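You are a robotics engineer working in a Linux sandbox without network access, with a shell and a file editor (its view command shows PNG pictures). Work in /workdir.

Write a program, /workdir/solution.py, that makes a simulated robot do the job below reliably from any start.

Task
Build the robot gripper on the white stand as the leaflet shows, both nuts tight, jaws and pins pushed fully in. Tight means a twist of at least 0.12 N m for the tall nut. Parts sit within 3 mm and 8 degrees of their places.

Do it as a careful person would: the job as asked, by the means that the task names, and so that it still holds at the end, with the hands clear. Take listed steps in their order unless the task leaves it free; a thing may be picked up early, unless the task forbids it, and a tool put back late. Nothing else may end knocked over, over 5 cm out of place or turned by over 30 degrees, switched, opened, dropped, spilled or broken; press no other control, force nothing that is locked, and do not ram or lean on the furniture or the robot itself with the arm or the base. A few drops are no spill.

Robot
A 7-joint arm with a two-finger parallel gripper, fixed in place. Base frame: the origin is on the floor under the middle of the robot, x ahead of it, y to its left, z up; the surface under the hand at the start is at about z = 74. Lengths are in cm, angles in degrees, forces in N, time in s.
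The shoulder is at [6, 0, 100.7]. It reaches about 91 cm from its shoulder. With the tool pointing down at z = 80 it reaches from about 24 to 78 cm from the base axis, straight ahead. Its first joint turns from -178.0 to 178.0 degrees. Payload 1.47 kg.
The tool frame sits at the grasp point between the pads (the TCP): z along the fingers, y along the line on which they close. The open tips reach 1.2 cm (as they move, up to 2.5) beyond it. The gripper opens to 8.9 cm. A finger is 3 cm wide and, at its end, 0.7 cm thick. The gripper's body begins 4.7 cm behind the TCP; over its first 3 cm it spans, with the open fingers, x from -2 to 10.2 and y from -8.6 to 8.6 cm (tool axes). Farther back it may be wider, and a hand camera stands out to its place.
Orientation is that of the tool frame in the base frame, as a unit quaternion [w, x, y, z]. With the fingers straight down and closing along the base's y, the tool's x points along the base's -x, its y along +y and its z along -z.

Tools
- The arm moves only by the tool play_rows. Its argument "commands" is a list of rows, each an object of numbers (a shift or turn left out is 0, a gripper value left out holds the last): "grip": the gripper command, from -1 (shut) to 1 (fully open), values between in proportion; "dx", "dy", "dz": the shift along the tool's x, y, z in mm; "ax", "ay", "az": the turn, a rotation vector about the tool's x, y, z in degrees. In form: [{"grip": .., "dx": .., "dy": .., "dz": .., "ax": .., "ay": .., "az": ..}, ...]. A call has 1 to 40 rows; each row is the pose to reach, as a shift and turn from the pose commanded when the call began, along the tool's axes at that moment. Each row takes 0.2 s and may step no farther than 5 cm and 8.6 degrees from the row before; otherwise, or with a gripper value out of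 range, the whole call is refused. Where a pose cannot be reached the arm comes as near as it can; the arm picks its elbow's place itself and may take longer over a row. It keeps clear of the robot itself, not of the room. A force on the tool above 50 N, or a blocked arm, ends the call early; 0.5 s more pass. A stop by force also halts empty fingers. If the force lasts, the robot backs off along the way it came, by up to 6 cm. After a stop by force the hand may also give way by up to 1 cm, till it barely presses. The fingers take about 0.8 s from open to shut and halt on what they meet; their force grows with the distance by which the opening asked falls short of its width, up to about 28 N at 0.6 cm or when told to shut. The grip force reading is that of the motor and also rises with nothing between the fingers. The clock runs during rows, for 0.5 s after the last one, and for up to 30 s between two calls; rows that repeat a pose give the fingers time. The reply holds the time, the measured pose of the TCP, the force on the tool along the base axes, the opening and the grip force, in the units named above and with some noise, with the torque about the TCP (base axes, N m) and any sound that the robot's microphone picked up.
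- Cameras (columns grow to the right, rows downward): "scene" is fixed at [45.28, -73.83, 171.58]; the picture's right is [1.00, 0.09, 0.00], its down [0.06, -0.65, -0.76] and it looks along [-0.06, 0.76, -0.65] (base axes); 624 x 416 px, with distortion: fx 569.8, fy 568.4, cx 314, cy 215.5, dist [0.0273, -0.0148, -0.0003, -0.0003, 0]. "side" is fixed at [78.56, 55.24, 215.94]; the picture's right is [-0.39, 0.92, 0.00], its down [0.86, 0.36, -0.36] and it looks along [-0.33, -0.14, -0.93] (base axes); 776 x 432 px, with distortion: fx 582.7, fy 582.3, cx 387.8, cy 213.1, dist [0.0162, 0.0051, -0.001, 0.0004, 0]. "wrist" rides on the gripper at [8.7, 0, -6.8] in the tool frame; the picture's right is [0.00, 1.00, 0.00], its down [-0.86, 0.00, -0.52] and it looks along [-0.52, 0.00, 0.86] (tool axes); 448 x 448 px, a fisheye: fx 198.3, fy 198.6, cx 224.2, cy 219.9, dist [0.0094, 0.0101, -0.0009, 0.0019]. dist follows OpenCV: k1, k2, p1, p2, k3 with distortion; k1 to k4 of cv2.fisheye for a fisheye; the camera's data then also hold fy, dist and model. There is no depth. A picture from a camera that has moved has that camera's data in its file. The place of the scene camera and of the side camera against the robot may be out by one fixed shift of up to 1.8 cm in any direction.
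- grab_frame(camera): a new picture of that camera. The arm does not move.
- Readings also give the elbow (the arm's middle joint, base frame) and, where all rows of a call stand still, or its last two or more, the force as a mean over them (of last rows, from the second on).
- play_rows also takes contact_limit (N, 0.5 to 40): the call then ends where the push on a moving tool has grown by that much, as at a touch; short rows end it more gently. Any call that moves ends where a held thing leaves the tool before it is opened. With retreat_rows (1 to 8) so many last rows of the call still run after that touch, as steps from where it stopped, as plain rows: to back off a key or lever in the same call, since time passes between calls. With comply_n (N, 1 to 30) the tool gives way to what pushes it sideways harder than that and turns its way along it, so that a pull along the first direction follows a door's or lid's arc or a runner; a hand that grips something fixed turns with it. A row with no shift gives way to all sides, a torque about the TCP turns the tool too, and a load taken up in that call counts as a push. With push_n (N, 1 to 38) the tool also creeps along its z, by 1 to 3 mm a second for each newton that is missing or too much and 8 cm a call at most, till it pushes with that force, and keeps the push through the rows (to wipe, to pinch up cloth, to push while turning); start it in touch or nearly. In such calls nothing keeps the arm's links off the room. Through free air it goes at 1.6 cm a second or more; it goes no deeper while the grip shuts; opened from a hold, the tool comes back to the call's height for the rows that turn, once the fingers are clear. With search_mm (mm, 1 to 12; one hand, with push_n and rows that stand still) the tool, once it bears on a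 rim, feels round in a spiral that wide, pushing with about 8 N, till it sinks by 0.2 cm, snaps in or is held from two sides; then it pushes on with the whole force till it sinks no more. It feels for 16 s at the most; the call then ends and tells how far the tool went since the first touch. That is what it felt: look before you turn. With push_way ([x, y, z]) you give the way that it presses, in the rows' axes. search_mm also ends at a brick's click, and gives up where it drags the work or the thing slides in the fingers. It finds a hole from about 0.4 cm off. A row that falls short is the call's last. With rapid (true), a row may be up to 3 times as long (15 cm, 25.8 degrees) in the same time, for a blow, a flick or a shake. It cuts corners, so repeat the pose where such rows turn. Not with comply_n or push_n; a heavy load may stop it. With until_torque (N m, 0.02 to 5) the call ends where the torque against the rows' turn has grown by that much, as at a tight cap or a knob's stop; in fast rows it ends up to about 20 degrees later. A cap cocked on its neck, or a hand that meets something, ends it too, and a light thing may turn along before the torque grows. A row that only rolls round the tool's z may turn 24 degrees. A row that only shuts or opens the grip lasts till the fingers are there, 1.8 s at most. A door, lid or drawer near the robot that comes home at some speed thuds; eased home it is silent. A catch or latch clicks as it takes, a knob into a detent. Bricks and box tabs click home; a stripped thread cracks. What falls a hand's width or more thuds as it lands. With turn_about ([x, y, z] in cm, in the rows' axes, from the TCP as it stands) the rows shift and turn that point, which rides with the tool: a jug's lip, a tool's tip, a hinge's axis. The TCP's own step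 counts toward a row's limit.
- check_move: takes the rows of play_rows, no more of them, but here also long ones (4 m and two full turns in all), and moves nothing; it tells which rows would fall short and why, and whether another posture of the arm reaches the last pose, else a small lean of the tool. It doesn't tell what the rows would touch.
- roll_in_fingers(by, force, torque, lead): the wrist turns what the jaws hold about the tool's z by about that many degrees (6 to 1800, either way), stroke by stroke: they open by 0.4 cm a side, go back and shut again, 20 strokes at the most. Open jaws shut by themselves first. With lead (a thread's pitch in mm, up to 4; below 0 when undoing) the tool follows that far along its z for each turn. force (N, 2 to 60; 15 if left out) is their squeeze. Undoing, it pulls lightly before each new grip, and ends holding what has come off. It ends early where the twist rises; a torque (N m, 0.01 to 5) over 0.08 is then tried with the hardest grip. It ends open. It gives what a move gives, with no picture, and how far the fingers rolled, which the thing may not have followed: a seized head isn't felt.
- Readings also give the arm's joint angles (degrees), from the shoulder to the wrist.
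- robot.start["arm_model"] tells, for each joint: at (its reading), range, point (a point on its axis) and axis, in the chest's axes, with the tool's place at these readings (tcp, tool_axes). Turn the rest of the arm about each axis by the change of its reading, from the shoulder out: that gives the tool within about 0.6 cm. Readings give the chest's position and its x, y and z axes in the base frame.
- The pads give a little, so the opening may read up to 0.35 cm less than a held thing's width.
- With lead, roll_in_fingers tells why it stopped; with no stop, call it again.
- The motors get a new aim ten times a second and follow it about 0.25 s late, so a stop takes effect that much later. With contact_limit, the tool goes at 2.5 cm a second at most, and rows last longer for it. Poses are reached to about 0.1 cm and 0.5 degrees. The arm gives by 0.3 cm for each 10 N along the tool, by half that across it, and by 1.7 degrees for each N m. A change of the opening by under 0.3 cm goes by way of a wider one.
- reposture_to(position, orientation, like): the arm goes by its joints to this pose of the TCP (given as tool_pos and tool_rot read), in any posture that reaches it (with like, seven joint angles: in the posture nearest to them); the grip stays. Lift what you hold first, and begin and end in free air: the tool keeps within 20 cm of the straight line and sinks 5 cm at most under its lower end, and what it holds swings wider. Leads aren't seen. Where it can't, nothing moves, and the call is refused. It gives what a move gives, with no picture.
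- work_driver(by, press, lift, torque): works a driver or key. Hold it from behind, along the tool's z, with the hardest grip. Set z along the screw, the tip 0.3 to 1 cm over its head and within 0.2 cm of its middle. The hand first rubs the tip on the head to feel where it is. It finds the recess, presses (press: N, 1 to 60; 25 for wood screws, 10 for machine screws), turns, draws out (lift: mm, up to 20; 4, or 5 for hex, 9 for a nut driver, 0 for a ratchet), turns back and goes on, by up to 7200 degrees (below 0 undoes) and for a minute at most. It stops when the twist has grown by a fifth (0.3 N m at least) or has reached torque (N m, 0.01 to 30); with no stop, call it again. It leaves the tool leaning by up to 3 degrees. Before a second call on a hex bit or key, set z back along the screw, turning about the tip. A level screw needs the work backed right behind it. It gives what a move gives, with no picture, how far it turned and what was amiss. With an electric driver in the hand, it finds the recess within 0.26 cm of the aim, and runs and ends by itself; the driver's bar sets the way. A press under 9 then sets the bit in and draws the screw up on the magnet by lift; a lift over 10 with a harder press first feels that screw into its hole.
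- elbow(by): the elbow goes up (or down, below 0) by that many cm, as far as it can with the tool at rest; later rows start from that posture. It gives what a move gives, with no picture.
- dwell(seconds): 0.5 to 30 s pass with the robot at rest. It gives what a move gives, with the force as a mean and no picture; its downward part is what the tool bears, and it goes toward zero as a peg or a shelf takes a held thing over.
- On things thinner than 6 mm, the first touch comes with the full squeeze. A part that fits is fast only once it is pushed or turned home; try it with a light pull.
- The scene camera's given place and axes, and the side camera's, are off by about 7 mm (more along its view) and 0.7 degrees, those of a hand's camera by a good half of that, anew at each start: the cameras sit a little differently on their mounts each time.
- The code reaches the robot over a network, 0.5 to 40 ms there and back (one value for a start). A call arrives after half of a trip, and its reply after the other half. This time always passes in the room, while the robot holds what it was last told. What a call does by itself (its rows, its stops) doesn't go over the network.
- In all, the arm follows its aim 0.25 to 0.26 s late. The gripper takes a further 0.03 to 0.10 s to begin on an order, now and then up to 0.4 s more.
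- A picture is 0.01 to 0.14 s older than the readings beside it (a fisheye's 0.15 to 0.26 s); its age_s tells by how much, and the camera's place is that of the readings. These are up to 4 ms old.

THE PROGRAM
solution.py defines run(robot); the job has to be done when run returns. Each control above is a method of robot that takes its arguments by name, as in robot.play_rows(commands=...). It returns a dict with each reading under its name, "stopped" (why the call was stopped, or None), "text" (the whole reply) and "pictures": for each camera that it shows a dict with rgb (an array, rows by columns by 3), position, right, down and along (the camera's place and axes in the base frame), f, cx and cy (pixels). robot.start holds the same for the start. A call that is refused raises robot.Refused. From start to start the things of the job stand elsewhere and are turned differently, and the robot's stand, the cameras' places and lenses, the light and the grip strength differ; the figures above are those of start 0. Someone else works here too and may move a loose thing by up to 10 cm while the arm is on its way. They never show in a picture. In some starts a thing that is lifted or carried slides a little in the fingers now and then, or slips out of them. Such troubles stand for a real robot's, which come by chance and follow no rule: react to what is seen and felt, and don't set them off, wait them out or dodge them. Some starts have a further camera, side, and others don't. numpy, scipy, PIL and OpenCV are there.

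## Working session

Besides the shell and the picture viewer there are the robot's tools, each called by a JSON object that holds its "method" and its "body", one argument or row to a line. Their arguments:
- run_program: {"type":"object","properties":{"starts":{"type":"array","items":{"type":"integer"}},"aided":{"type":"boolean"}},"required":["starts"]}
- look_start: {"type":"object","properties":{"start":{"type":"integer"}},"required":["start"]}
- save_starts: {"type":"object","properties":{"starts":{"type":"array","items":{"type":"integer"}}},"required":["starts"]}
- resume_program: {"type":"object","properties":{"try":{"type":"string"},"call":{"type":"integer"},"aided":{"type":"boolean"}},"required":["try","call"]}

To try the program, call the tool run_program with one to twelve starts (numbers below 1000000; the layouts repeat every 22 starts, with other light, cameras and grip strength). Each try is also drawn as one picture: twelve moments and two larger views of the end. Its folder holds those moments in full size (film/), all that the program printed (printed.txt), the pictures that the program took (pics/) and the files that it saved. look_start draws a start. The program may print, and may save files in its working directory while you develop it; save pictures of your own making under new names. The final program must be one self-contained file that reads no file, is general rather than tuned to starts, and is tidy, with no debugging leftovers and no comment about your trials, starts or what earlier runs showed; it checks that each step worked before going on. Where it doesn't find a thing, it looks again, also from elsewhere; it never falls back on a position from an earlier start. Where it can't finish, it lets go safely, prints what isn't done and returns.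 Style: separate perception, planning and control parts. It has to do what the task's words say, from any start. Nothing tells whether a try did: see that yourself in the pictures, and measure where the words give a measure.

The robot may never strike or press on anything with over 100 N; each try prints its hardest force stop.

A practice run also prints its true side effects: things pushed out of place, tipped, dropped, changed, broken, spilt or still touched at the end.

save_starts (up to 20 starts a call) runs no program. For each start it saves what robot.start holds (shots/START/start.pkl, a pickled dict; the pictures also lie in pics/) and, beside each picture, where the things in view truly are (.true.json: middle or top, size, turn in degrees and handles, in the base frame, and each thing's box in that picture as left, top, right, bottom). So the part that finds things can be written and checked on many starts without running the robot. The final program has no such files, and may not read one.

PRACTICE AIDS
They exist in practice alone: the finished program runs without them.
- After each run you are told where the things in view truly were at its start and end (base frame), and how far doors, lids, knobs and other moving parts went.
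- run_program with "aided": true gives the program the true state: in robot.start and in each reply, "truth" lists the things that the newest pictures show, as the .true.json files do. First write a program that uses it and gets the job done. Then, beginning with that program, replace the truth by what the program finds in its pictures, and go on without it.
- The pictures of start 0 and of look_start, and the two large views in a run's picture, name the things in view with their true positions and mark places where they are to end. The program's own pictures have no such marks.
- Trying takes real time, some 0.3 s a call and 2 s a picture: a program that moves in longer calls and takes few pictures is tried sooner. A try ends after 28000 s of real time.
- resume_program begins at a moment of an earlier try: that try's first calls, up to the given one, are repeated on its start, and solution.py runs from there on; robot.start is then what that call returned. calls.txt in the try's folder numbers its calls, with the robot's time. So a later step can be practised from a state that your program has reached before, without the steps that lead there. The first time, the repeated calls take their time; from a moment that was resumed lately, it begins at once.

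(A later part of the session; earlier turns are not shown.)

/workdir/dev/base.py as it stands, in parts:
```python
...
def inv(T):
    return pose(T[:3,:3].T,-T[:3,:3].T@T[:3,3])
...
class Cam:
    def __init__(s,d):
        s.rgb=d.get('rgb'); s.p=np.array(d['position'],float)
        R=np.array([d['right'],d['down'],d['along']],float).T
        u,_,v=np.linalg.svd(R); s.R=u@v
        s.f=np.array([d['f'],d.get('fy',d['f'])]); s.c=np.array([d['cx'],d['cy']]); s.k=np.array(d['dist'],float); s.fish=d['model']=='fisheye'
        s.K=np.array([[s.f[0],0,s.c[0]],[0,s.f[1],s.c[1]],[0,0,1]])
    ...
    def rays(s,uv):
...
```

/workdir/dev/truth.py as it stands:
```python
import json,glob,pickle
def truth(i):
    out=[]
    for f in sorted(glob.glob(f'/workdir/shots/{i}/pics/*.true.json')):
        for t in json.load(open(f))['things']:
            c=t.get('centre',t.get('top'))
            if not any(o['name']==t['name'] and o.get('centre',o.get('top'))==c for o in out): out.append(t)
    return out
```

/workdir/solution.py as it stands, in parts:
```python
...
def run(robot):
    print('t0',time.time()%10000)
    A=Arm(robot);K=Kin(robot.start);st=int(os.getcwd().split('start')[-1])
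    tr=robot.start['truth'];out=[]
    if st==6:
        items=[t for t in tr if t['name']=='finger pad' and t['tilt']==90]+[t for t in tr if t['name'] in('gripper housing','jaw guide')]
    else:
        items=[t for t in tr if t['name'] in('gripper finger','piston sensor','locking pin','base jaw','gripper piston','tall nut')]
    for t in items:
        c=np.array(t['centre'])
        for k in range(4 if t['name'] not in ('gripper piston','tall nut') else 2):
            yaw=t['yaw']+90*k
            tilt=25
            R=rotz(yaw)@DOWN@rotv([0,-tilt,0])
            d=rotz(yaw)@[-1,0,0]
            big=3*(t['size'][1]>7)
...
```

View /workdir/pics/pA.png

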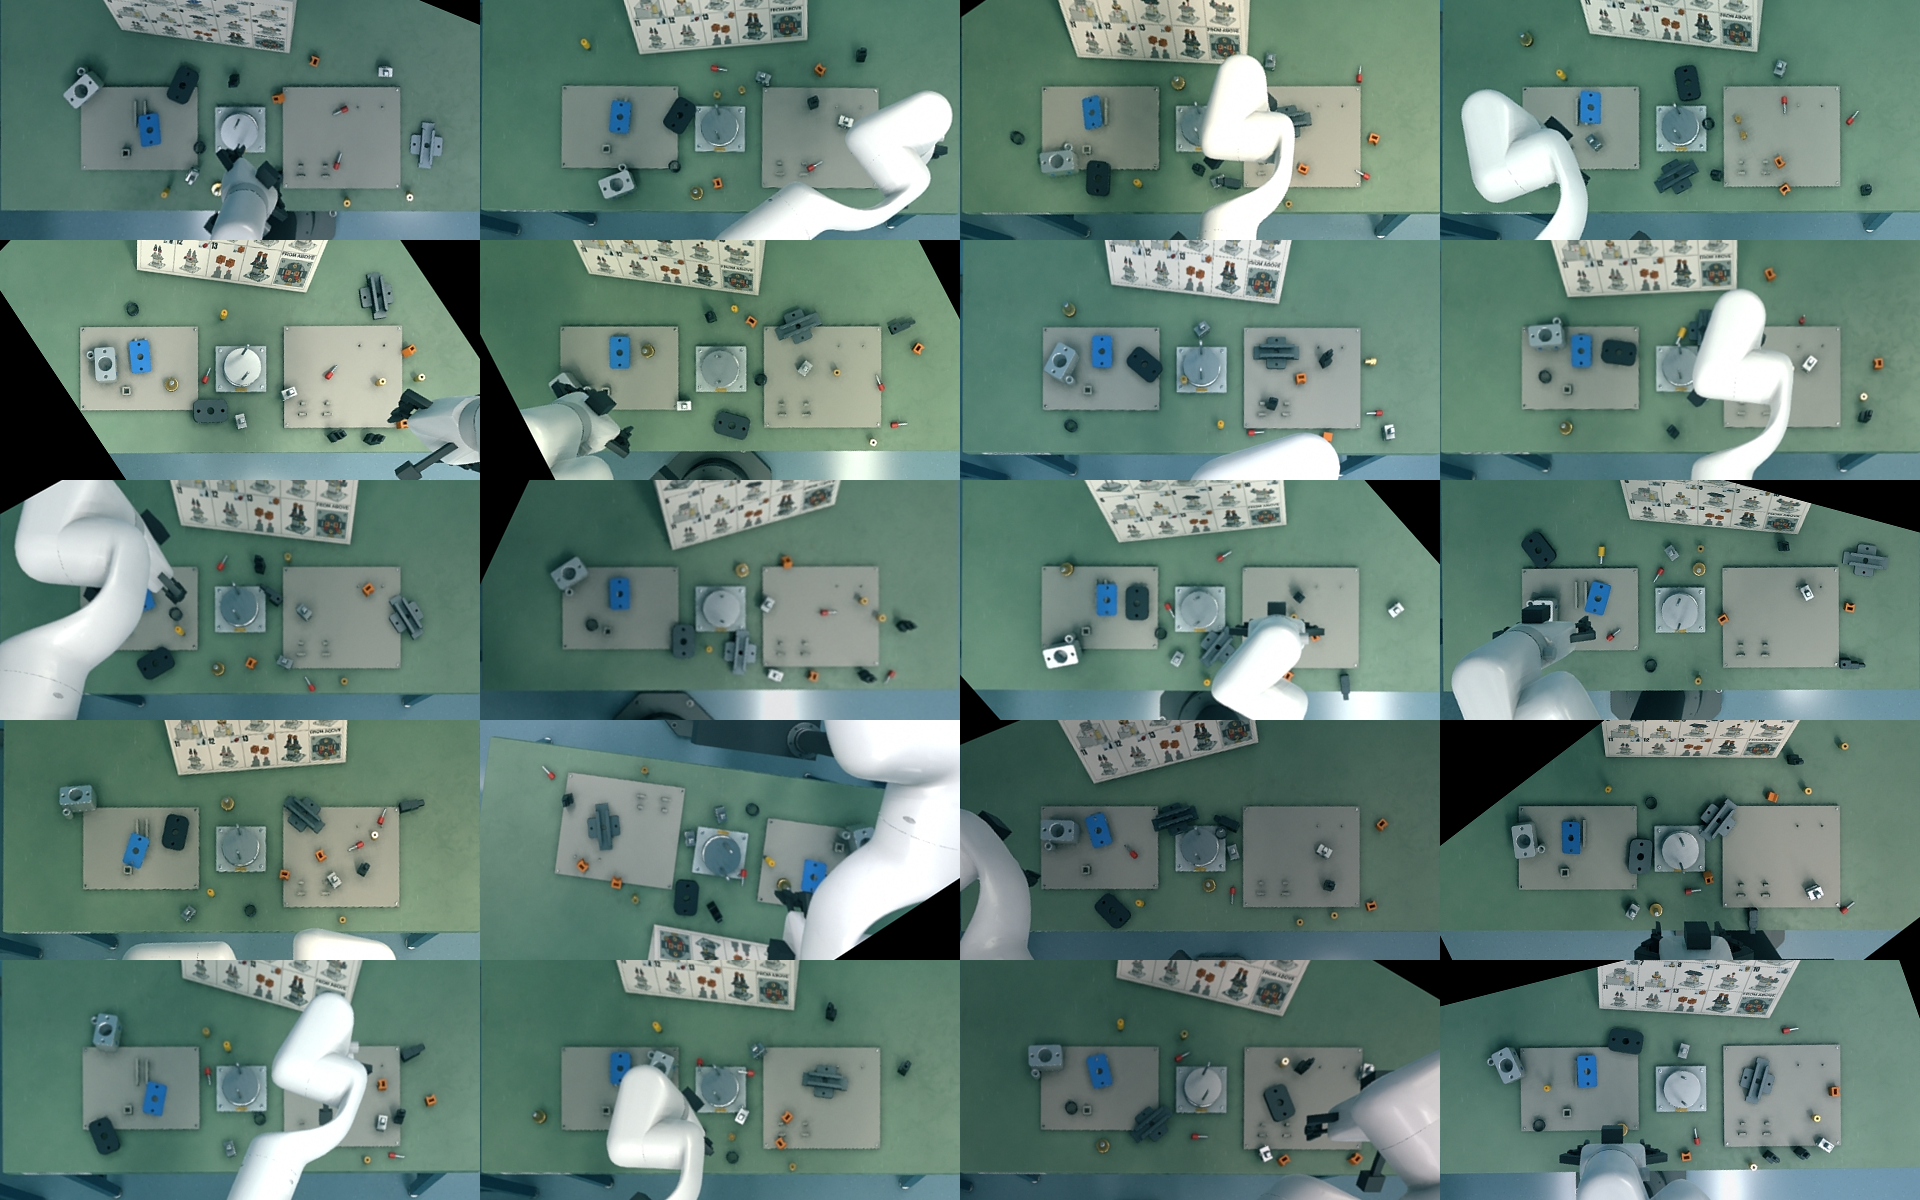

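```bash
cd /workdir; mkdir -p src; cat > src/00_head.py <<'E'
"""Builds the robot gripper on the white stand, in the order that the leaflet shows.

The file has five sections: geometry, solid models, perception, planning and control.
Lengths are in cm, angles in degrees and forces in N. A pose is a 4 x 4 matrix.
"""
from dataclasses import dataclass, field
from functools import cached_property
from itertools import product

import cv2
import numpy as np
from scipy.spatial.transform import Rotation

cv2.setNumThreads(1)


# ======================================================================================
# Geometry
# ======================================================================================

X, Y, Z = np.eye(3)


def unit(v):
    v = np.asarray(v)
    return v / (np.linalg.norm(v, axis=-1, keepdims=True) + 1e-9)


def dot(a, b):
    return np.einsum("...i,...i->...", a, b)


def shift(*offset):
    """The pose, or poses, of a pure shift, given as x, y, z or as an array."""
    offset = np.asarray(offset[0] if len(offset) == 1 else offset, float)
    poses = np.tile(np.eye(4), offset.shape[:-1] + (1, 1))
    poses[..., :3, 3] = offset
    return poses


def turn(vector):
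    """The pose, or poses, of a pure turn by a rotation vector."""
    vector = np.asarray(vector, float)
    poses = shift(0 * vector)
    poses[..., :3, :3] = Rotation.from_rotvec(vector, degrees=True).as_matrix()
    return poses


def frame(y, z, origin):
    """The pose with these y and z axes."""
    pose = shift(origin)
    pose[:3, :3] = np.column_stack([np.cross(y, z), y, z])
    return pose


def inverse(pose):
    return np.linalg.inv(pose)


def rotate(pose, vectors):
    return vectors @ np.swapaxes(pose[..., :3, :3], -1, -2)


def apply(pose, points):
    origin = pose[..., :3, 3]
    return rotate(pose, np.asarray(points)) + (origin if pose.ndim == 2 else origin[:, None])


def turn_about(point, vector):
    return shift(point) @ turn(vector) @ shift(-np.asarray(point))


def rotation_vector(pose):
    return Rotation.from_matrix(pose[..., :3, :3]).as_rotvec(degrees=True)


def angle_between(a, b):
    return np.degrees(np.arccos(np.clip(dot(unit(a), unit(b)), -1, 1)))


def swing(a, b):
    """The rotation vector of the shortest turn from direction a to direction b."""
    axis = np.cross(a, b)
    if np.linalg.norm(axis) < 1e-6:
        axis = np.cross(a, X if abs(a[0]) < 0.9 else Y)
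    return unit(axis) * angle_between(a, b)


def separation(a, b):
    """The distance and the angle between two poses."""
    return (np.linalg.norm(a[..., :3, 3] - b[..., :3, 3], axis=-1),
            np.linalg.norm(rotation_vector(inverse(a) @ b), axis=-1))


def line(a, b, step, angle):
    """Poses on the straight way from a (left out) to b, at most a step and an angle apart."""
    distance, turned = separation(a, b)
    count = max(1, int(np.ceil(max(distance / step, turned / angle))))
    share = np.arange(1, count + 1)[:, None] / count
    return (shift(share * (b[:3, 3] - a[:3, 3])) @ a
            @ turn(share * rotation_vector(inverse(a) @ b)))


def lattice(*axes):
    return np.stack(np.meshgrid(*axes, indexing="ij"), -1)


def sphere_points(count):
    z = 1 - (2 * np.arange(count) + 1) / count
    around = np.arange(count) * np.pi * (3 - np.sqrt(5))
    radius = np.sqrt(1 - z * z)
    return np.column_stack([radius * np.cos(around), radius * np.sin(around), z])
E
cat > src/10_solids.py <<'E'
# ======================================================================================
# Solid models
# ======================================================================================

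TABLE, MAT, METAL, BLACK, SLATE, BLUE, ORANGE, YELLOW, BRASS, RED, PAPER = range(11)
HOLE = None
ALONG_X = frame(Z, X, (0, 0, 0))
ALONG_Y = frame(X, Y, (0, 0, 0))
VIEW_DIRECTIONS = sphere_points(400)


class Block:
    """A prism of some material, or a hole, whose section is a rounded rectangle.

    Its profile lists heights, or pairs of a height and how much the section has grown there.
    """

    def __init__(self, material, size, profile, radius=0.0, at=(0, 0, 0), axes=np.eye(4)):
        self.material, self.radius = material, radius
        self.core = np.array(size) / 2 - radius
        self.heights, self.growth = np.array(
            [level if isinstance(level, tuple) else (level, 0) for level in profile], float).T
        self.pose = shift(at) @ axes
        self.to_local = inverse(self.pose).astype(np.float32)

    def distance(self, points):
        x, y, z = np.moveaxis(apply(self.to_local, points), -1, 0)
        x, y = np.abs(x) - self.core[0], np.abs(y) - self.core[1]
        side = self._corner(x, y) - self.radius - np.interp(z, self.heights, self.growth)
        ends = np.maximum(self.heights[0] - z, z - self.heights[-1])
        return self._corner(side, ends - (0.004 if self.material is HOLE else 0))

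    @staticmethod
    def _corner(a, b):
        return np.hypot(np.maximum(a, 0), np.maximum(b, 0)) + np.minimum(np.maximum(a, b), 0)

    def ring(self, height, spacing):
        """Points and tangents round the section at a height, in the block's own axes."""
        radius = self.radius + np.interp(height, self.heights, self.growth)
        core = self.core + (radius if self.radius == 0 else min(radius, 0))
        radius = max(radius, 0) if self.radius else 0
        angles = np.radians(90 * np.arange(4)[:, None] + np.linspace(0, 90, 25))
        corners = np.array([[1, 1], [-1, 1], [-1, -1], [1, -1]]) * core
        loop = corners[:, None] + radius * np.stack([np.cos(angles), np.sin(angles)], -1)
        loop = np.vstack([loop.reshape(-1, 2), loop[0, 0]])
        run = np.r_[0, np.cumsum(np.linalg.norm(np.diff(loop, axis=0), axis=1))]
        count = max(4, 2 * round(run[-1] / spacing / 2))
        stops = (np.arange(count) + 0.5) * run[-1] / count
        here, ahead = (np.column_stack([np.interp(s, run, loop[:, 0]),
                                        np.interp(s, run, loop[:, 1]), np.full(count, height)])
                       for s in (stops, stops + 1e-3))
        return here, unit(ahead - here)

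    def levels(self, spacing):
        count = max(1, round(np.ptp(self.heights) / spacing))
        return self.heights[0] + (np.arange(count) + 0.5) * np.ptp(self.heights) / count

    def edges(self, spacing):
        """Rows of point, tangent and radius. With a radius, the row is the axis of a round
        side, whose outline depends on where it is seen from."""
        rows = [[*point, *tangent, 0] for height in self.heights
                for point, tangent in zip(*self.ring(height, spacing))]
        corners = np.unique(np.array(list(product((-1, 1), repeat=2))) * self.core + 0.0, axis=0)
        for height, corner in product(self.levels(spacing), corners):
            grown = np.interp(height, self.heights, self.growth)
            if self.radius:
                rows += [[*corner, height, *Z, side * (self.radius + grown)] for side in (-1, 1)]
            else:
                rows.append([*(corner + np.sign(corner) * grown), height, *Z, 0])
        rows = np.array(rows)
        return np.column_stack([apply(self.pose, rows[:, :3]), rotate(self.pose, rows[:, 3:6]),
                                rows[:, 6]])

    def skin(self, spacing):
        """Points spread evenly over the surface."""
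        sides = [self.ring(height, spacing)[0] for height in self.levels(spacing)]
        counts = np.maximum(1, np.round(2 * (self.core + self.radius) / spacing))
        across = [(np.arange(count) - (count - 1) / 2) * spacing for count in counts]
        ends = lattice(*across, self.heights[[0, -1]]).reshape(-1, 3)
        points = apply(self.pose, np.vstack(sides + [ends]))
        return points[self.distance(points) < 0.01]


def rod(material, diameter, profile, **placement):
    return Block(material, (diameter, diameter), profile, diameter / 2, **placement)


class Solid:
    """Blocks joined together, less the holes among them."""

    def __init__(self, *blocks):
        self.blocks = blocks
        self.filled = [block for block in blocks if block.material is not HOLE]
        rims = np.vstack([apply(block.pose, block.ring(height, 0.1)[0])
                          for block in self.filled for height in block.heights])
        self.low, self.high = rims.min(0), rims.max(0)
        self.middle = (self.low + self.high) / 2
        self.reach = np.linalg.norm(rims - self.middle, axis=1).max()
        self.spacing = 0.08 + 0.025 * self.reach
        self.voxel = 0.025 + 0.009 * self.reach

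    def distance(self, points):
        """The signed distance from the surface; it is negative inside."""
        result = np.inf
        for block in self.filled:
            result = np.minimum(result, block.distance(points))
        for block in self.blocks:
            if block.material is HOLE:
                result = np.maximum(result, -block.distance(points))
        return result

    @cached_property
    def _interior(self):
        axes = [np.arange(low - self.voxel, high + 2 * self.voxel, self.voxel, dtype=np.float32)
                for low, high in zip(self.low, self.high)]
        return np.concatenate([self.distance(lattice(xs, *axes[1:])) < -0.6 * self.voxel
                               for xs in np.array_split(axes[0], 16)])

    def hides(self, points, directions):
        """Whether the solid lies in the way of rays that leave these points."""
        steps = 1.5 * self.voxel + 2 * self.reach * np.linspace(0, 1, 36) ** 1.7
        hidden = np.zeros(points.shape[:-1], bool)
        start = (points - self.low) / self.voxel + 1.5
        for step in steps / self.voxel:
            cells = np.moveaxis((start + step * directions).astype(np.int32), -1, 0)
            hidden |= self._interior.take(np.ravel_multi_index(cells, self._interior.shape, "clip"))
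        return hidden

    @cached_property
    def edges(self):
        """Rows of point, tangent, radius and how plainly the edge shows, in shuffled order."""
        rows = np.vstack([block.edges(self.spacing) for block in self.blocks])
        points, tangents = rows[:, :3], rows[:, 3:6]
        u = unit(np.cross(tangents, (0.31, 0.53, 0.79)))
        v = np.cross(tangents, u)
        filled = np.mean([self.distance(points + 0.03 * (np.cos(a) * u + np.sin(a) * v)) < 0
                          for a in np.radians(np.arange(0, 360, 10))], axis=0)
        plain = np.select([rows[:, 6] != 0, filled < 0.08, filled < 0.33, filled < 0.44,
                           filled < 0.58, filled < 0.9], [1, 0, 1, 0.6, 0, 0.4], 0)
        return np.random.default_rng(0).permutation(np.column_stack([rows, plain])[plain > 0])

    @cached_property
    def skin(self):
        """Rows of surface point, outward normal and material, in shuffled order."""
        points = np.vstack([block.skin(1.5 * self.spacing) for block in self.blocks])
        normals = unit(np.column_stack([self.distance(points + 0.02 * axis)
                                        - self.distance(points - 0.02 * axis) for axis in (X, Y, Z)]))
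        outer = ((self.distance(points + 0.04 * normals) > 0.015)
                 & (self.distance(points - 0.04 * normals) < -0.015))
        nearest = np.argmin([block.distance(points) for block in self.filled], axis=0)
        materials = np.array([block.material for block in self.filled])[nearest]
        return np.random.default_rng(0).permutation(
            np.column_stack([points, normals, materials])[outer])

    @cached_property
    def corners(self):
        """Points on the sharp edges: what the solid can rest on."""
        return self.edges[self.edges[:, 6] == 0, :3]

    def outline(self, eyes, count=None):
        """Edge points as each eye sees them: points, tangents and the length each stands for."""
        rows = self.edges[:count]
        centres, tangents, radii = rows[:, :3], rows[:, 3:6], rows[:, 6:7]
        sight = eyes[:, None] - centres
        across = np.cross(tangents, unit(sight))
        points = centres + radii * unit(across)
        seen = ~self.hides(points, unit(sight)) & (np.abs(self.distance(points)) < 0.02)
        length = rows[:, 7] * self.spacing * len(self.edges) / len(rows)
        return (points, np.broadcast_to(tangents, points.shape),
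                seen * length * np.linalg.norm(across, axis=-1))

    def faces(self, eyes, count=None):
        """Surface points as each eye sees them: points, materials and the area each stands for."""
        rows = self.skin[:count]
        sight = unit(eyes[:, None] - rows[:, :3])
        points = np.broadcast_to(rows[:, :3], sight.shape)
        area = (1.5 * self.spacing) ** 2 * len(self.skin) / len(rows)
        areas = area * np.maximum(dot(sight, rows[:, 3:6]), 0) * ~self.hides(points, sight)
        return points, np.broadcast_to(rows[:, 6:7].astype(int), areas.shape + (1,)), areas

    @cached_property
    def sketches(self):
        """A short outline and a few surface points for each of the VIEW_DIRECTIONS."""
        def thinned(points, values, weights, count):
            kept = np.argsort(weights <= 0.25 * weights.max(1, keepdims=True), axis=1,
                              kind="stable")[:, :count]
            index = np.arange(len(kept))[:, None], kept
            scale = weights.sum(1, keepdims=True) / (weights[index].sum(1, keepdims=True) + 1e-9)
            return points[index], values[index], weights[index] * scale

        eyes = self.middle + VIEW_DIRECTIONS * (16 + self.reach)
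        return thinned(*self.outline(eyes, 300), 72), thinned(*self.faces(eyes, 220), 48)
E
cat > src/11_shapes.py <<'E'
STUD_Y = 2.9
STUDS = ((0, -STUD_Y, 0), (0, STUD_Y, 0))

STAND = Solid(
    Block(METAL, (12.4, 11.4), [-3.0, -2.0]),
    rod(METAL, 9.0, [-2.2, -0.1, (0, -0.1)]),
    *(rod(METAL, 0.6, [-0.2, 6.6, (6.8, -0.15)], at=at) for at in STUDS))
ADAPTER = Solid(
    Block(BLACK, (5.6, 8.4), [0, 1.0], 1.3),
    rod(HOLE, 1.6, [0, 1.0]),
    *(rod(HOLE, 0.75, [0, 1.0], at=at) for at in STUDS))
GASKET = Solid(
    Block(BLUE, (4.8, 7.8), [0, 0.2], 0.6),
    rod(HOLE, 1.6, [0, 0.2]),
    *(rod(HOLE, 0.75, [0, 0.2], at=at) for at in STUDS))
BOSS = (3.55, -2.7, 0)
HOUSING = Solid(
    Block(METAL, (4.8, 7.8), [0, 3.6], 0.6),
    rod(METAL, 1.9, [0, 2.0], at=BOSS),
    rod(HOLE, 1.1, [0.1, 2.0], at=BOSS),
    rod(HOLE, 3.4, [0.4, 3.6]),
    *(rod(HOLE, 0.8, [0, 3.6], at=at) for at in STUDS))
SENSOR = Solid(
    rod(METAL, 0.95, [(0, -0.12), 0.12, 2.1]),
    rod(YELLOW, 1.5, [1.9, 4.15, (4.3, -0.15)]))
SPRING = Solid(
    rod(BLACK, 3.0, [0, 1.55]),
    rod(HOLE, 2.5, [0, 1.55]))
PISTON = Solid(
    rod(BRASS, 3.2, [(0, -0.15), 0.15, 0.9, (1.0, -0.1)]),
    rod(METAL, 1.2, [0.8, 3.25, (3.4, -0.15)]))
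GUIDE = Solid(
    Block(SLATE, (11.2, 3.2), [0, 0.6]),
    Block(SLATE, (4.8, 7.8), [0, 0.6], 0.6),
    Block(SLATE, (8.6, 3.2), [0.2, 1.9]),
    Block(HOLE, (9.0, 1.6), [0.6, 1.9]),
    Block(HOLE, (9.0, 2.3), [0.6, 1.5]),
    rod(HOLE, 1.35, [0, 0.6]),
    *(rod(HOLE, 0.7, [0, 0.6], at=at) for at in STUDS))
NUT = Solid(
    rod(BRASS, 1.1, [0, 1.3]),
    rod(BRASS, 1.6, [1.1, 2.5, (2.6, -0.1)]),
    rod(HOLE, 0.6, [0, 2.6]))
JAW = Solid(
    Block(METAL, (3.4, 2.2), [0, 0.75]),
    Block(METAL, (3.4, 1.4), [0.5, 1.7]),
    Block(METAL, (3.4, 2.2), [1.45, 2.4]),
    Block(METAL, (1.2, 1.2), [2.2, 3.8, (4.0, -0.18)]),
    rod(HOLE, 0.6, [-0.6, 0.6], at=(0, 0, 3.1), axes=ALONG_Y))
FINGER = Solid(
    Block(BLACK, (2.2, 2.1), [0, 2.6]),
    Block(BLACK, (1.3, 2.1), [2.3, 4.6], at=(-0.45, 0, 0)),
    Block(BLACK, (0.7, 1.3), [4.4, 6.15, (6.3, -0.12)], at=(-0.45, 0, 0)),
    Block(HOLE, (1.3, 1.3), [(0, 0.15), 0.15, 1.8]),
    rod(HOLE, 0.7, [-1.05, 1.05], at=(0, 0, 0.8), axes=ALONG_Y))
PIN = Solid(
    rod(METAL, 0.48, [(0, -0.12), 0.15, 2.7]),
    rod(RED, 1.4, [2.5, 3.95, (4.1, -0.15)]))
PAD = Solid(
    Block(ORANGE, (2.0, 2.2), [0, 2.0], at=(-0.2, 0, 0)),
    Block(HOLE, (0.75, 1.35), [(0, 0.15), 0.15, 2.0]),
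    Block(HOLE, (0.6, 2.0), [(-1.2, 0.55), -0.8], at=(0, 0, 1.0), axes=ALONG_X))
E
cat > src/20_views.py <<'E'
# ======================================================================================
# Perception
# ======================================================================================

EDGE_CONTRAST = 4.0


def look_up(image, pixels, interpolation=cv2.INTER_LINEAR):
    """The image's values at any array of pixels."""
    flat = pixels.reshape(-1, 2).astype(np.float32)
    padded = np.pad(flat, ((0, -len(flat) % 256), (0, 0))).reshape(-1, 256, 2)
    values = cv2.remap(image, padded, None, interpolation, borderMode=cv2.BORDER_REPLICATE)
    values = values.reshape((-1,) + image.shape[2:])[:len(flat)]
    return values.reshape(pixels.shape[:-1] + image.shape[2:])


class View:
    """A picture, with the lens and the pose of the camera that took it."""

    def __init__(self, picture, mount_error=np.eye(4)):
        self.rgb = np.ascontiguousarray(picture["rgb"], np.uint8)
        u, _, v = np.linalg.svd(np.column_stack([picture[k] for k in ("right", "down", "along")]))
        self.given_pose = shift(picture["position"])
        self.given_pose[:3, :3] = u @ v
        self.pose = self.given_pose @ mount_error
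        self.focal = np.array([picture["f"], picture.get("fy", picture["f"])])
        self.centre = np.array([picture["cx"], picture["cy"]])
        self.distortion = np.array(picture.get("dist", np.zeros(5)))
        self.fisheye = picture.get("model") == "fisheye"
        self.usable = np.zeros(self.rgb.shape[:2], np.uint8)
        self.usable[2:-2, 2:-2] = 1
        if self.fisheye:
            size = np.array(self.usable.shape)
            offsets = lattice(*map(np.arange, size)) - size / 2
            self.usable[np.linalg.norm(offsets, axis=-1) > size.min() / 2 - 6] = 0

    @property
    def eye(self):
        return self.pose[:3, 3]

    def project(self, points):
        x, y, z = np.moveaxis((points - self.eye) @ self.pose[:3, :3], -1, 0)
        k = self.distortion
        if self.fisheye:
            r = np.hypot(x, y) + 1e-9
            t = np.arctan2(r, z)
            s = t * t
            scale = t * (1 + s * (k[0] + s * (k[1] + s * (k[2] + s * k[3])))) / r
            u, v = x * scale, y * scale
        else:
            x, y = (np.clip(w / np.maximum(z, 1e-3), -1.5, 1.5) for w in (x, y))
            s = x * x + y * y
            scale = 1 + s * (k[0] + s * (k[1] + s * k[4]))
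            u = x * scale + 2 * k[2] * x * y + k[3] * (s + 2 * x * x)
            v = y * scale + 2 * k[3] * x * y + k[2] * (s + 2 * y * y)
        return np.stack([u, v], -1) * self.focal + self.centre

    def shows(self, pixels):
        return look_up(self.usable, pixels, cv2.INTER_NEAREST)

    @cached_property
    def tones(self):
        """Brightness and two colour differences."""
        tones = cv2.cvtColor(self.rgb.astype(np.float32), cv2.COLOR_RGB2YCrCb)
        return cv2.GaussianBlur(tones * np.float32([1, 1.3, 1.3]), (0, 0), 0.5)

    def match_edges(self, points, tangents, span):
        """Seeks the picture's edges within a span of pixels across the given ones.

        Gives each edge's normal (in pixels per cm), the offset to the match (in pixels),
        how distinct the match is (0 to 1) and whether the picture shows the place.
        """
        normals = unit(np.cross(tangents, points - self.eye))
        pixels = self.project(points)
        across = (self.project(points + 0.02 * normals) - pixels) / 0.02
        scale = np.linalg.norm(across, axis=-1, keepdims=True) + 1e-9
        across = across / scale
        along = across[..., ::-1] * (0.8, -0.8)
        pitch = 0.5 if span <= 2.5 else 1.0
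        taps = np.arange(-np.ceil(span / pitch) - 2, np.ceil(span / pitch) + 3) * pitch
        probes = (pixels[..., None, :] + taps[:, None] * across[..., None, :]).astype(np.float32)
        left, right = (look_up(self.tones, probes + side * along[..., None, :].astype(np.float32))
                       for side in (-1, 1))
        both, sideways = left + right, (left - right)[..., 1:-1, :] / 1.6
        slope = (both[..., 2:, :] - both[..., :-2, :]) / (4 * pitch)
        strength = np.sqrt(np.maximum(dot(slope, slope) - 1.5 * dot(sideways, sideways), 0))
        before, here, after = strength[..., :-2], strength[..., 1:-1], strength[..., 2:]
        distinct = here ** 2 / (here ** 2 + EDGE_CONTRAST ** 2) * (here >= before) * (here > after)
        merit = distinct * here ** 0.4 * np.exp(-(taps[2:-2] / span) ** 2 * 1.5, dtype=np.float32)
        best = merit.argmax(-1)[..., None]
        before, here, after, distinct = (np.take_along_axis(a, best, -1)[..., 0]
                                         for a in (before, here, after, distinct))
        vertex = np.clip(0.5 * (after - before) / (2 * here - before - after + 1e-6), -0.5, 0.5)
        shown = self.shows(pixels)
        return normals * scale, taps[2:-2][best[..., 0]] + pitch * vertex, distinct * shown, shown


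def edge_equations(view, points, tangents, lengths, pivot, span):
    """Linear equations for the small shift and turn (radians, about a pivot) that bring these
    edges on to the picture's: rows, right sides and weights."""
    normals, offsets, distinct, _ = view.match_edges(points, tangents, span)
    rows = np.concatenate([normals, np.cross(points - pivot, normals)], -1)
    return rows, offsets, lengths * distinct / (1 + (offsets / (0.35 * span)) ** 2)


def nudge(step, pivot):
    """The pose of a small shift and turn as edge_equations has them."""
    return shift(step[..., :3]) @ turn_about(pivot, np.degrees(step[..., 3:]))


def seen_outline(solid, pose, view):
    points, tangents, lengths = (a[0] for a in solid.outline(apply(inverse(pose), view.eye)[None]))
    seen = lengths > 0
    return points[seen], tangents[seen], lengths[seen]


def calibrate(things, views, spans):
    """Fits the poses of things, given as (solid, pose), together with the error of the camera's
    mount, which it applies to the views. Returns the poses and that error."""
    poses = [pose for _, pose in things]
    error = inverse(views[0].given_pose) @ views[0].pose
    size = 6 * len(things) + 6
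    for span in spans:
        matrix, right = np.diag(np.tile([0.5, 0.5, 0.5, 20, 20, 20], size // 6)), np.zeros(size)
        for (index, (solid, _)), view in product(enumerate(things), views):
            pose = poses[index]
            points, tangents, lengths = seen_outline(solid, pose, view)
            points = apply(pose, points)
            own, offsets, weights = edge_equations(view, points, rotate(pose, tangents), lengths,
                                                   pose[:3, 3], span)
            rows = np.zeros((len(own), size))
            rows[:, 6 * index:6 * index + 6] = own
            rows[:, -6:-3] = -own[:, :3] @ view.pose[:3, :3]
            rows[:, -3:] = -np.cross(points - view.eye, own[:, :3]) @ view.pose[:3, :3]
            matrix += (rows.T * weights) @ rows
            right += (rows.T * weights) @ offsets
        steps = np.linalg.solve(matrix, right).reshape(-1, 6)
        poses = [nudge(step, pose[:3, 3]) @ pose for step, pose in zip(steps, poses)]
        error = error @ nudge(steps[-1], np.zeros(3))
        for view in views:
            view.pose = view.given_pose @ error
    return poses, error


def refine(solid, pose, views, spans=(2.5, 2, 2, 1.5, 1.5)):
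    """The pose nearby at which the solid's edges agree best with the views."""
    for index, span in enumerate(spans):
        if index % 3 == 0:
            outlines = [seen_outline(solid, pose, view) for view in views]
        pivot = apply(pose, solid.middle)
        matrix, right = 3.0 * np.eye(6), np.zeros(6)
        for view, (points, tangents, lengths) in zip(views, outlines):
            rows, offsets, weights = edge_equations(view, apply(pose, points),
                                                    rotate(pose, tangents), lengths, pivot, span)
            matrix += (rows.T * weights) @ rows
            right += (rows.T * weights) @ offsets
        pose = nudge(np.linalg.solve(matrix, right), pivot) @ pose
    return pose
E
cat > build.sh <<'E'
#!/bin/bash
# concatenates src/*.py into dev/lib.py (and solution.py when called with "final")
cd /workdir; python3 - "$1" <<'P'
import glob,sys
s='\n\n\n'.join(open(f).read().strip('\n') for f in sorted(glob.glob('src/*.py')))+'\n'
open('dev/lib.py','w').write(s)
if sys.argv[1]=='final': open('solution.py','w').write(s)
P
E
chmod +x build.sh; ./build.sh
cat > dev/viz.py <<'E'
import os
os.environ['OPENBLAS_NUM_THREADS']='1'
from lib import *
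import pickle,time,sys
np.set_printoptions(precision=2,suppress=True,linewidth=200)
def crop(view,P,half,n=300,things=(),gamma=.7,label=None):
    P=np.array(P,float);z=unit(P-view.eye);x=unit(np.cross(z,Z));y=np.cross(z,x);D=np.linalg.norm(P-view.eye)
    u=(np.arange(n)-(n-1)/2)*2*half/n
    im=look_up(view.rgb,view.project(P+u[None,:,None]*x+u[:,None,None]*y),cv2.INTER_CUBIC)
    im=np.ascontiguousarray((255*(im/255.)**gamma).astype(np.uint8)[...,::-1])
    for k,(s,T) in enumerate(things):
        q=apply(T,seen_outline(s,T,view)[0])-view.eye
        uv=np.stack([q@x,q@y],-1)/(q@z)[:,None]*D*n/2/half+(n-1)/2
        for a,b in uv[(q@z)>1]:
            if 0<=a<n-1 and 0<=b<n-1: im[int(b):int(b)+1+(n>250),int(a):int(a)+1+(n>250)]=[(0,0,255),(255,0,255),(0,255,255),(255,128,0)][k%4]
    if label is not None: cv2.putText(im,str(label),(3,13),0,.45,(0,0,0),3);cv2.putText(im,str(label),(3,13),0,.45,(255,255,255))
    return im
def sheet(V,cols,f='pics/v.png'):
    V=list(V)
    while len(V)%cols:V.append(V[0]*0)
    cv2.imwrite('/workdir/'+f,np.vstack([np.hstack(V[i:i+cols]) for i in range(0,len(V),cols)]))
SOL={'adapter plate':ADAPTER,'flat gasket':GASKET,'gripper housing':HOUSING,'return spring':SPRING,'gripper piston':PISTON,'piston sensor':SENSOR,'jaw guide':GUIDE,'base jaw':JAW,'gripper finger':FINGER,'locking pin':PIN,'finger pad':PAD,'tall nut':NUT,'nut':NUT,'stand':STAND}
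E
cat > dev/m1.py <<'E'
from viz import *
from truth import truth
out=pickle.load(open('/workdir/data/parts.pkl','rb'))
vs=[View(o[3]['pictures']['wrist']) for o in out if o[0]=='stand']
T=shift(48.2,-12.1,77)@turn(-90*Z)
t=time.time()
(T,),E=calibrate([(STAND,T)],vs,[10,10,8,8,6,6,4,4,3,3,2,2,2,1.5,1.5])
print(time.time()-t,T[:3,3],rotation_vector(T),E[:3,3],rotation_vector(E))
sheet([crop(v,T[:3,3]+Z*1.5,8.5,480,[(STAND,T)]) for v in vs],4)
E
cd dev; python3 m1.py
```

```text
0.30106496810913086 [ 47.4  -12.17  74.01] [ -5.95   3.88 -87.89] [ 0.  -2.9  2.6] [-3.81  0.33 -2.4 ]
```

View /workdir/pics/v.png

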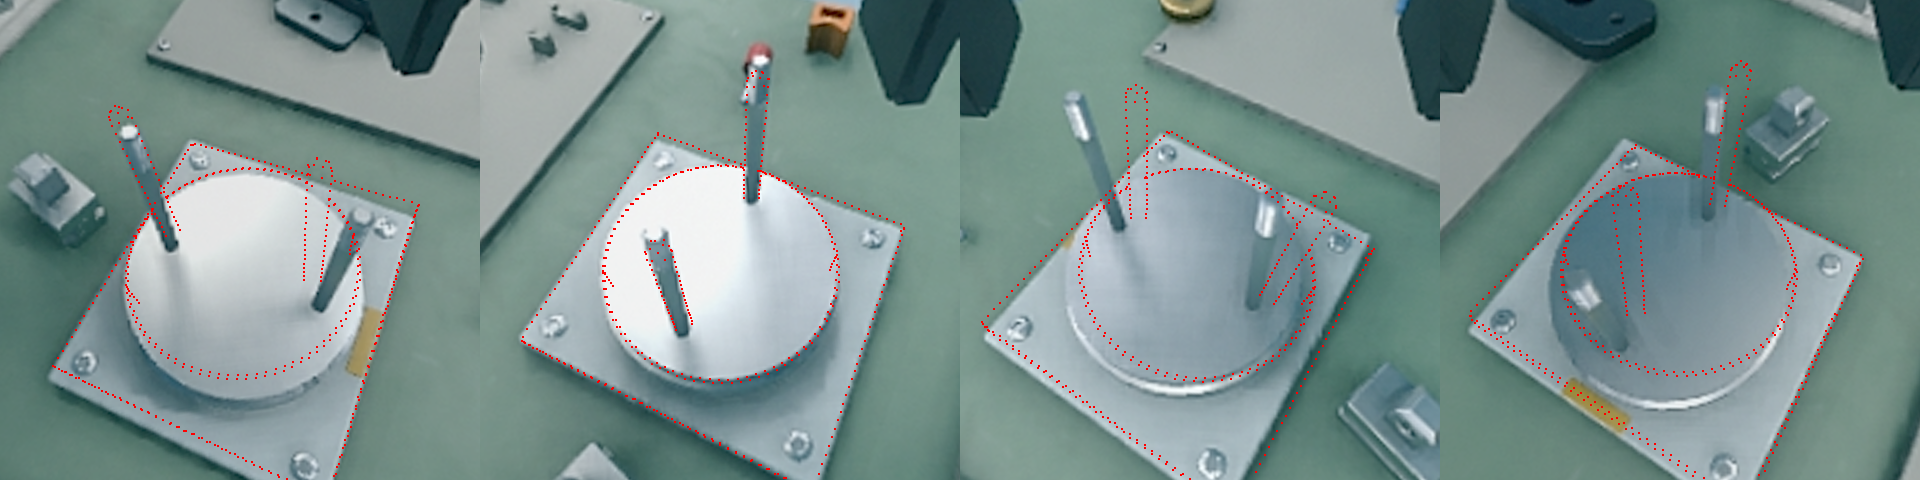

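```bash
cd /workdir/dev; cat >> viz.py <<'E'
def crop_ray(view,P,half,n,uv):
    P=np.array(P,float);z=unit(P-view.eye);x=unit(np.cross(z,Z));y=np.cross(z,x)
    u=(np.array(uv)-(n-1)/2)*2*half/n
    return unit(P+u[0]*x+u[1]*y-view.eye)@view.pose[:3,:3]
def tri(obs):
    A=np.zeros((3,3));b=np.zeros(3)
    for v,r in obs:
        r=v.pose[:3,:3]@r;M=np.eye(3)-np.outer(r,r);A+=M;b+=M@v.eye
    p=np.linalg.solve(A,b)
    return p,np.concatenate([np.cross(v.pose[:3,:3]@r,p-v.eye) for v,r in obs])
E
cat >> m1.py <<'E'
from scipy.optimize import least_squares
pts={'tipB':[(128,131),(175,236),(306,200),(274,92)],'tipF':[(360,216),(281,61),(114,97),(140,275)],
'baseB':[(172,246),(203,331),(293,305),(268,215)],'baseF':[(319,306),(271,199),(159,226),(180,345)],
'sBR':[(199,159),(73,326),(252,464),(390,264)],'sFR':[(385,227),(183,159),(58,328),(227,468)],'sFL':[(304,467),(393,238),(206,153),(62,321)],'sBL':[(85,362),(317,444),(378,241),(190,160)],
'cBR':[(191,141),(40,337),None,(422,255)],'cFR':[(413,215),(179,141),(25,321),None],'cBL':[(49,367),None,(409,236),(185,141)],'cFL':[None,(423,229),(203,135),(29,317)]}
O={k:[(v,crop_ray(v,T[:3,3]+Z*1.5,8.5,480,uv)) for v,uv in zip(vs,l) if uv] for k,l in pts.items()}
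def f(x):
    for v in vs:v.pose=v.given_pose@shift(x[:3])@turn(x[3:])
    return np.r_[np.concatenate([tri(o)[1] for o in O.values()]),x*.05]
r=least_squares(f,np.zeros(6));print(r.x,r.fun.std());f(r.x)
c=(tri(O['baseB'])[0]+tri(O['baseF'])[0])/2;print(c)
for k,o in O.items():print(k,rotate(turn(90*Z),tri(o)[0]-c))
# mount error from the loose parts
tr={tuple(t['centre']):t for t in truth(19)}
for i in range(0,len(out),4):
    n,c=out[i][:2]
    if tuple(c) not in tr or tr[tuple(c)]['tilt']>0: continue
    s=SOL[n];vs=[View(o[3]['pictures']['wrist']) for o in out[i:i+4]]
    T=shift(c)@turn(tr[tuple(c)]['yaw']*Z)@shift(-s.middle)
    for v in vs:v.pose=v.given_pose@shift(r.x[:3])@turn(r.x[3:])
    T2=refine(s,T,vs,[5,5,4,4,3,3,2,2,2]);print(n,apply(T2,s.middle)-c,rotation_vector(inverse(T)@T2))
E
python3 m1.py
```

```text
0.2952308654785156 [ 47.4  -12.17  74.01] [ -5.95   3.88 -87.89] [ 0.  -2.9  2.6] [-3.81  0.33 -2.4 ]
[-0.01  5.76  3.74 -0.24 -0.16  0.02] 0.03601842653779447
[ 48.17 -12.24  92.48]
tipB [-0.    0.12  0.26]
tipF [-0.01 -0.11  0.26]
baseB [0.   0.12 0.  ]
baseF [-0.   -0.12 -0.  ]
sBR [ 0.2   0.18 -0.07]
sFR [ 0.18 -0.18 -0.07]
sFL [-0.19 -0.17 -0.06]
sBL [-0.19  0.17 -0.05]
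cBR [ 0.22  0.2  -0.04]
cFR [ 0.23 -0.2  -0.06]
cBL [-0.2   0.2  -0.03]
cFL [-0.27 -0.22 -0.1 ]
finger pad [-0.   -0.03  0.01] [-3.29  2.42  0.82]
base jaw [-0.02 -0.14  0.73] [ 1.89 -5.2   1.5 ]
gripper finger [ 0.15 -0.09 -0.18] [ 4.67  1.06 -2.28]
gripper finger [ 0.06 -0.14 -0.12] [ 3.12  5.91 -8.49]
jaw guide [-0.09 -0.03  0.37] [-0.15  5.79  0.81]
tall nut [-0.    0.2   0.64] [-14.97   2.63   0.59]
finger pad [-0.26  0.02 -0.3 ] [-1.55 -4.93 -6.84]
base jaw [ 0.06 -0.07 -1.05] [ 4.23  5.38 10.16]
gripper piston [-0.    0.02 -0.06] [-1.92 -0.39 -1.91]
piston sensor [-0.2  -0.18 -0.61] [ 3.88 -4.69  2.17]
return spring [ 0.08 -0.2   0.72] [ 3.43 -3.76 -2.22]
```

```bash
cd /workdir/dev; cat > ba.py <<'E'
from viz import *
from base import Cam
from scipy.optimize import least_squares
def sift_mount(pics):
    sift=cv2.SIFT_create(contrastThreshold=0.015);F=[];vs=[View(p) for p in pics]
    for p in pics:
        m=np.zeros((448,448),np.uint8);cv2.circle(m,(224,224),210,255,-1);m[250:]=0;m[250:330,165:295]=255
        k,d=sift.detectAndCompute(cv2.cvtColor(p['rgb'],cv2.COLOR_RGB2GRAY),m);c=Cam(p)
        F.append((c.rays(np.array([q.pt for q in k])-.25)@c.R,d))
    A=[];B=[];I=[];J=[];bf=cv2.BFMatcher()
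    for i in range(len(pics)):
        for j in range(i):
            if not 3<np.linalg.norm(vs[i].eye-vs[j].eye)<40:continue
            for a,b in bf.knnMatch(F[i][1],F[j][1],2):
                if a.distance<.7*b.distance:A.append(F[i][0][a.queryIdx]);B.append(F[j][0][a.trainIdx]);I.append(i);J.append(j)
    A,B,I,J=map(np.array,(A,B,I,J));G=np.array([v.given_pose for v in vs])
    def f(x):
        P=G@shift(x[:3])@turn(x[3:]);a=np.einsum('nij,nj->ni',P[I,:3,:3],A);b=np.einsum('nij,nj->ni',P[J,:3,:3],B);t=unit(P[J,:3,3]-P[I,:3,3])
        return 198*dot(np.cross(a,b),t)/np.hypot(np.linalg.norm(np.cross(a,t),axis=1),np.linalg.norm(np.cross(b,t),axis=1))
    r=least_squares(f,np.zeros(6),loss='cauchy',f_scale=1.5);r=least_squares(f,r.x,loss='cauchy',f_scale=.3)
    print(len(A),np.median(abs(r.fun)),r.x,np.sqrt(np.diag(np.linalg.inv(r.jac.T@r.jac)))*.3)
    return shift(r.x[:3])@turn(r.x[3:])
if __name__=='__main__':
    M={}
    M[19]=sift_mount([o[3]['pictures']['wrist'] for o in pickle.load(open('/workdir/data/parts.pkl','rb'))]+[o[2]['pictures']['wrist'] for o in pickle.load(open('/workdir/data/leaf.pkl','rb'))])
    for s in(6,11):M[s]=sift_mount([o[2]['pictures']['wrist'] for o in pickle.load(open(f'/workdir/data/side{s}.pkl','rb'))]+[pickle.load(open(f'/workdir/shots/{s}/start.pkl','rb'))['pictures']['wrist']])
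    pickle.dump(M,open('/workdir/data/mount.pkl','wb'))
E
python3 ba.py; sed -i 's/^r=least_squares(f,np.zeros(6));/r=least_squares(f,np.zeros(6));E=pickle.load(open("..\/data\/mount.pkl","rb"))[19];r.x=np.r_[E[:3,3],rotation_vector(E)];/' m1.py; python3 m1.py
```

```text
28399 24.658511194372437 [-0.31  0.01  0.51 -0.23  0.19  0.26] [0.   0.   0.01 0.01 0.01 0.01]
594 15.849232231116074 [ 0.13 -0.96 -0.24 -0.41  0.09 -0.58] [0.03 0.17 0.14 0.04 0.11 0.09]
3379 14.117640757163276 [-0.04 -0.5  -0.27 -0.5  -0.39 -0.4 ] [0.01 0.05 0.04 0.02 0.02 0.01]
0.30286526679992676 [ 47.4  -12.17  74.01] [ -5.95   3.88 -87.89] [ 0.  -2.9  2.6] [-3.81  0.33 -2.4 ]
[-0.31  0.01  0.51 -0.23  0.19  0.26] 0.03601842653779447
[ 46.99 -12.1   76.9 ]
tipB [0.03 3.   6.86]
tipF [ 0.01 -2.96  6.92]
baseB [ 0.01  3.03 -0.03]
baseF [-0.01 -3.03  0.03]
sBR [ 5.14  4.52 -1.8 ]
sFR [ 4.62 -4.7  -1.5 ]
sFL [-5.12 -4.54 -1.82]
sBL [-5.06  4.49 -1.78]
cBR [ 6.08  5.47 -1.84]
cFR [ 5.71 -5.39 -1.32]
cBL [-5.86  5.47 -1.7 ]
cFL [-6.03 -5.19 -1.49]
finger pad [-0.02 -0.15  0.09] [-0.43  0.02 -0.27]
base jaw [ 0.03 -0.14 -0.03] [-0.12  0.54  0.76]
gripper finger [-0.02 -0.09  0.11] [-0.06  0.56  0.11]
gripper finger [ 0.01 -0.09  0.12] [ 0.11  0.58 -0.43]
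jaw guide [-0.02 -0.08 -0.03] [-0.14 -0.52 -0.35]
tall nut [-0.05 -0.11  0.08] [-0.15  0.2   7.7 ]
finger pad [-0.04 -0.12  0.03] [-0.45  0.94  0.77]
base jaw [ 0.01 -0.09 -0.08] [-2.07  0.25 -0.1 ]
gripper piston [-0.01 -0.11  0.11] [ -0.42   0.13 -32.5 ]
piston sensor [ 0.02 -0.07  0.17] [  0.04   0.2  -35.71]
return spring [-0.06 -0.1   0.14] [-2.29 -0.64 -4.25]
```

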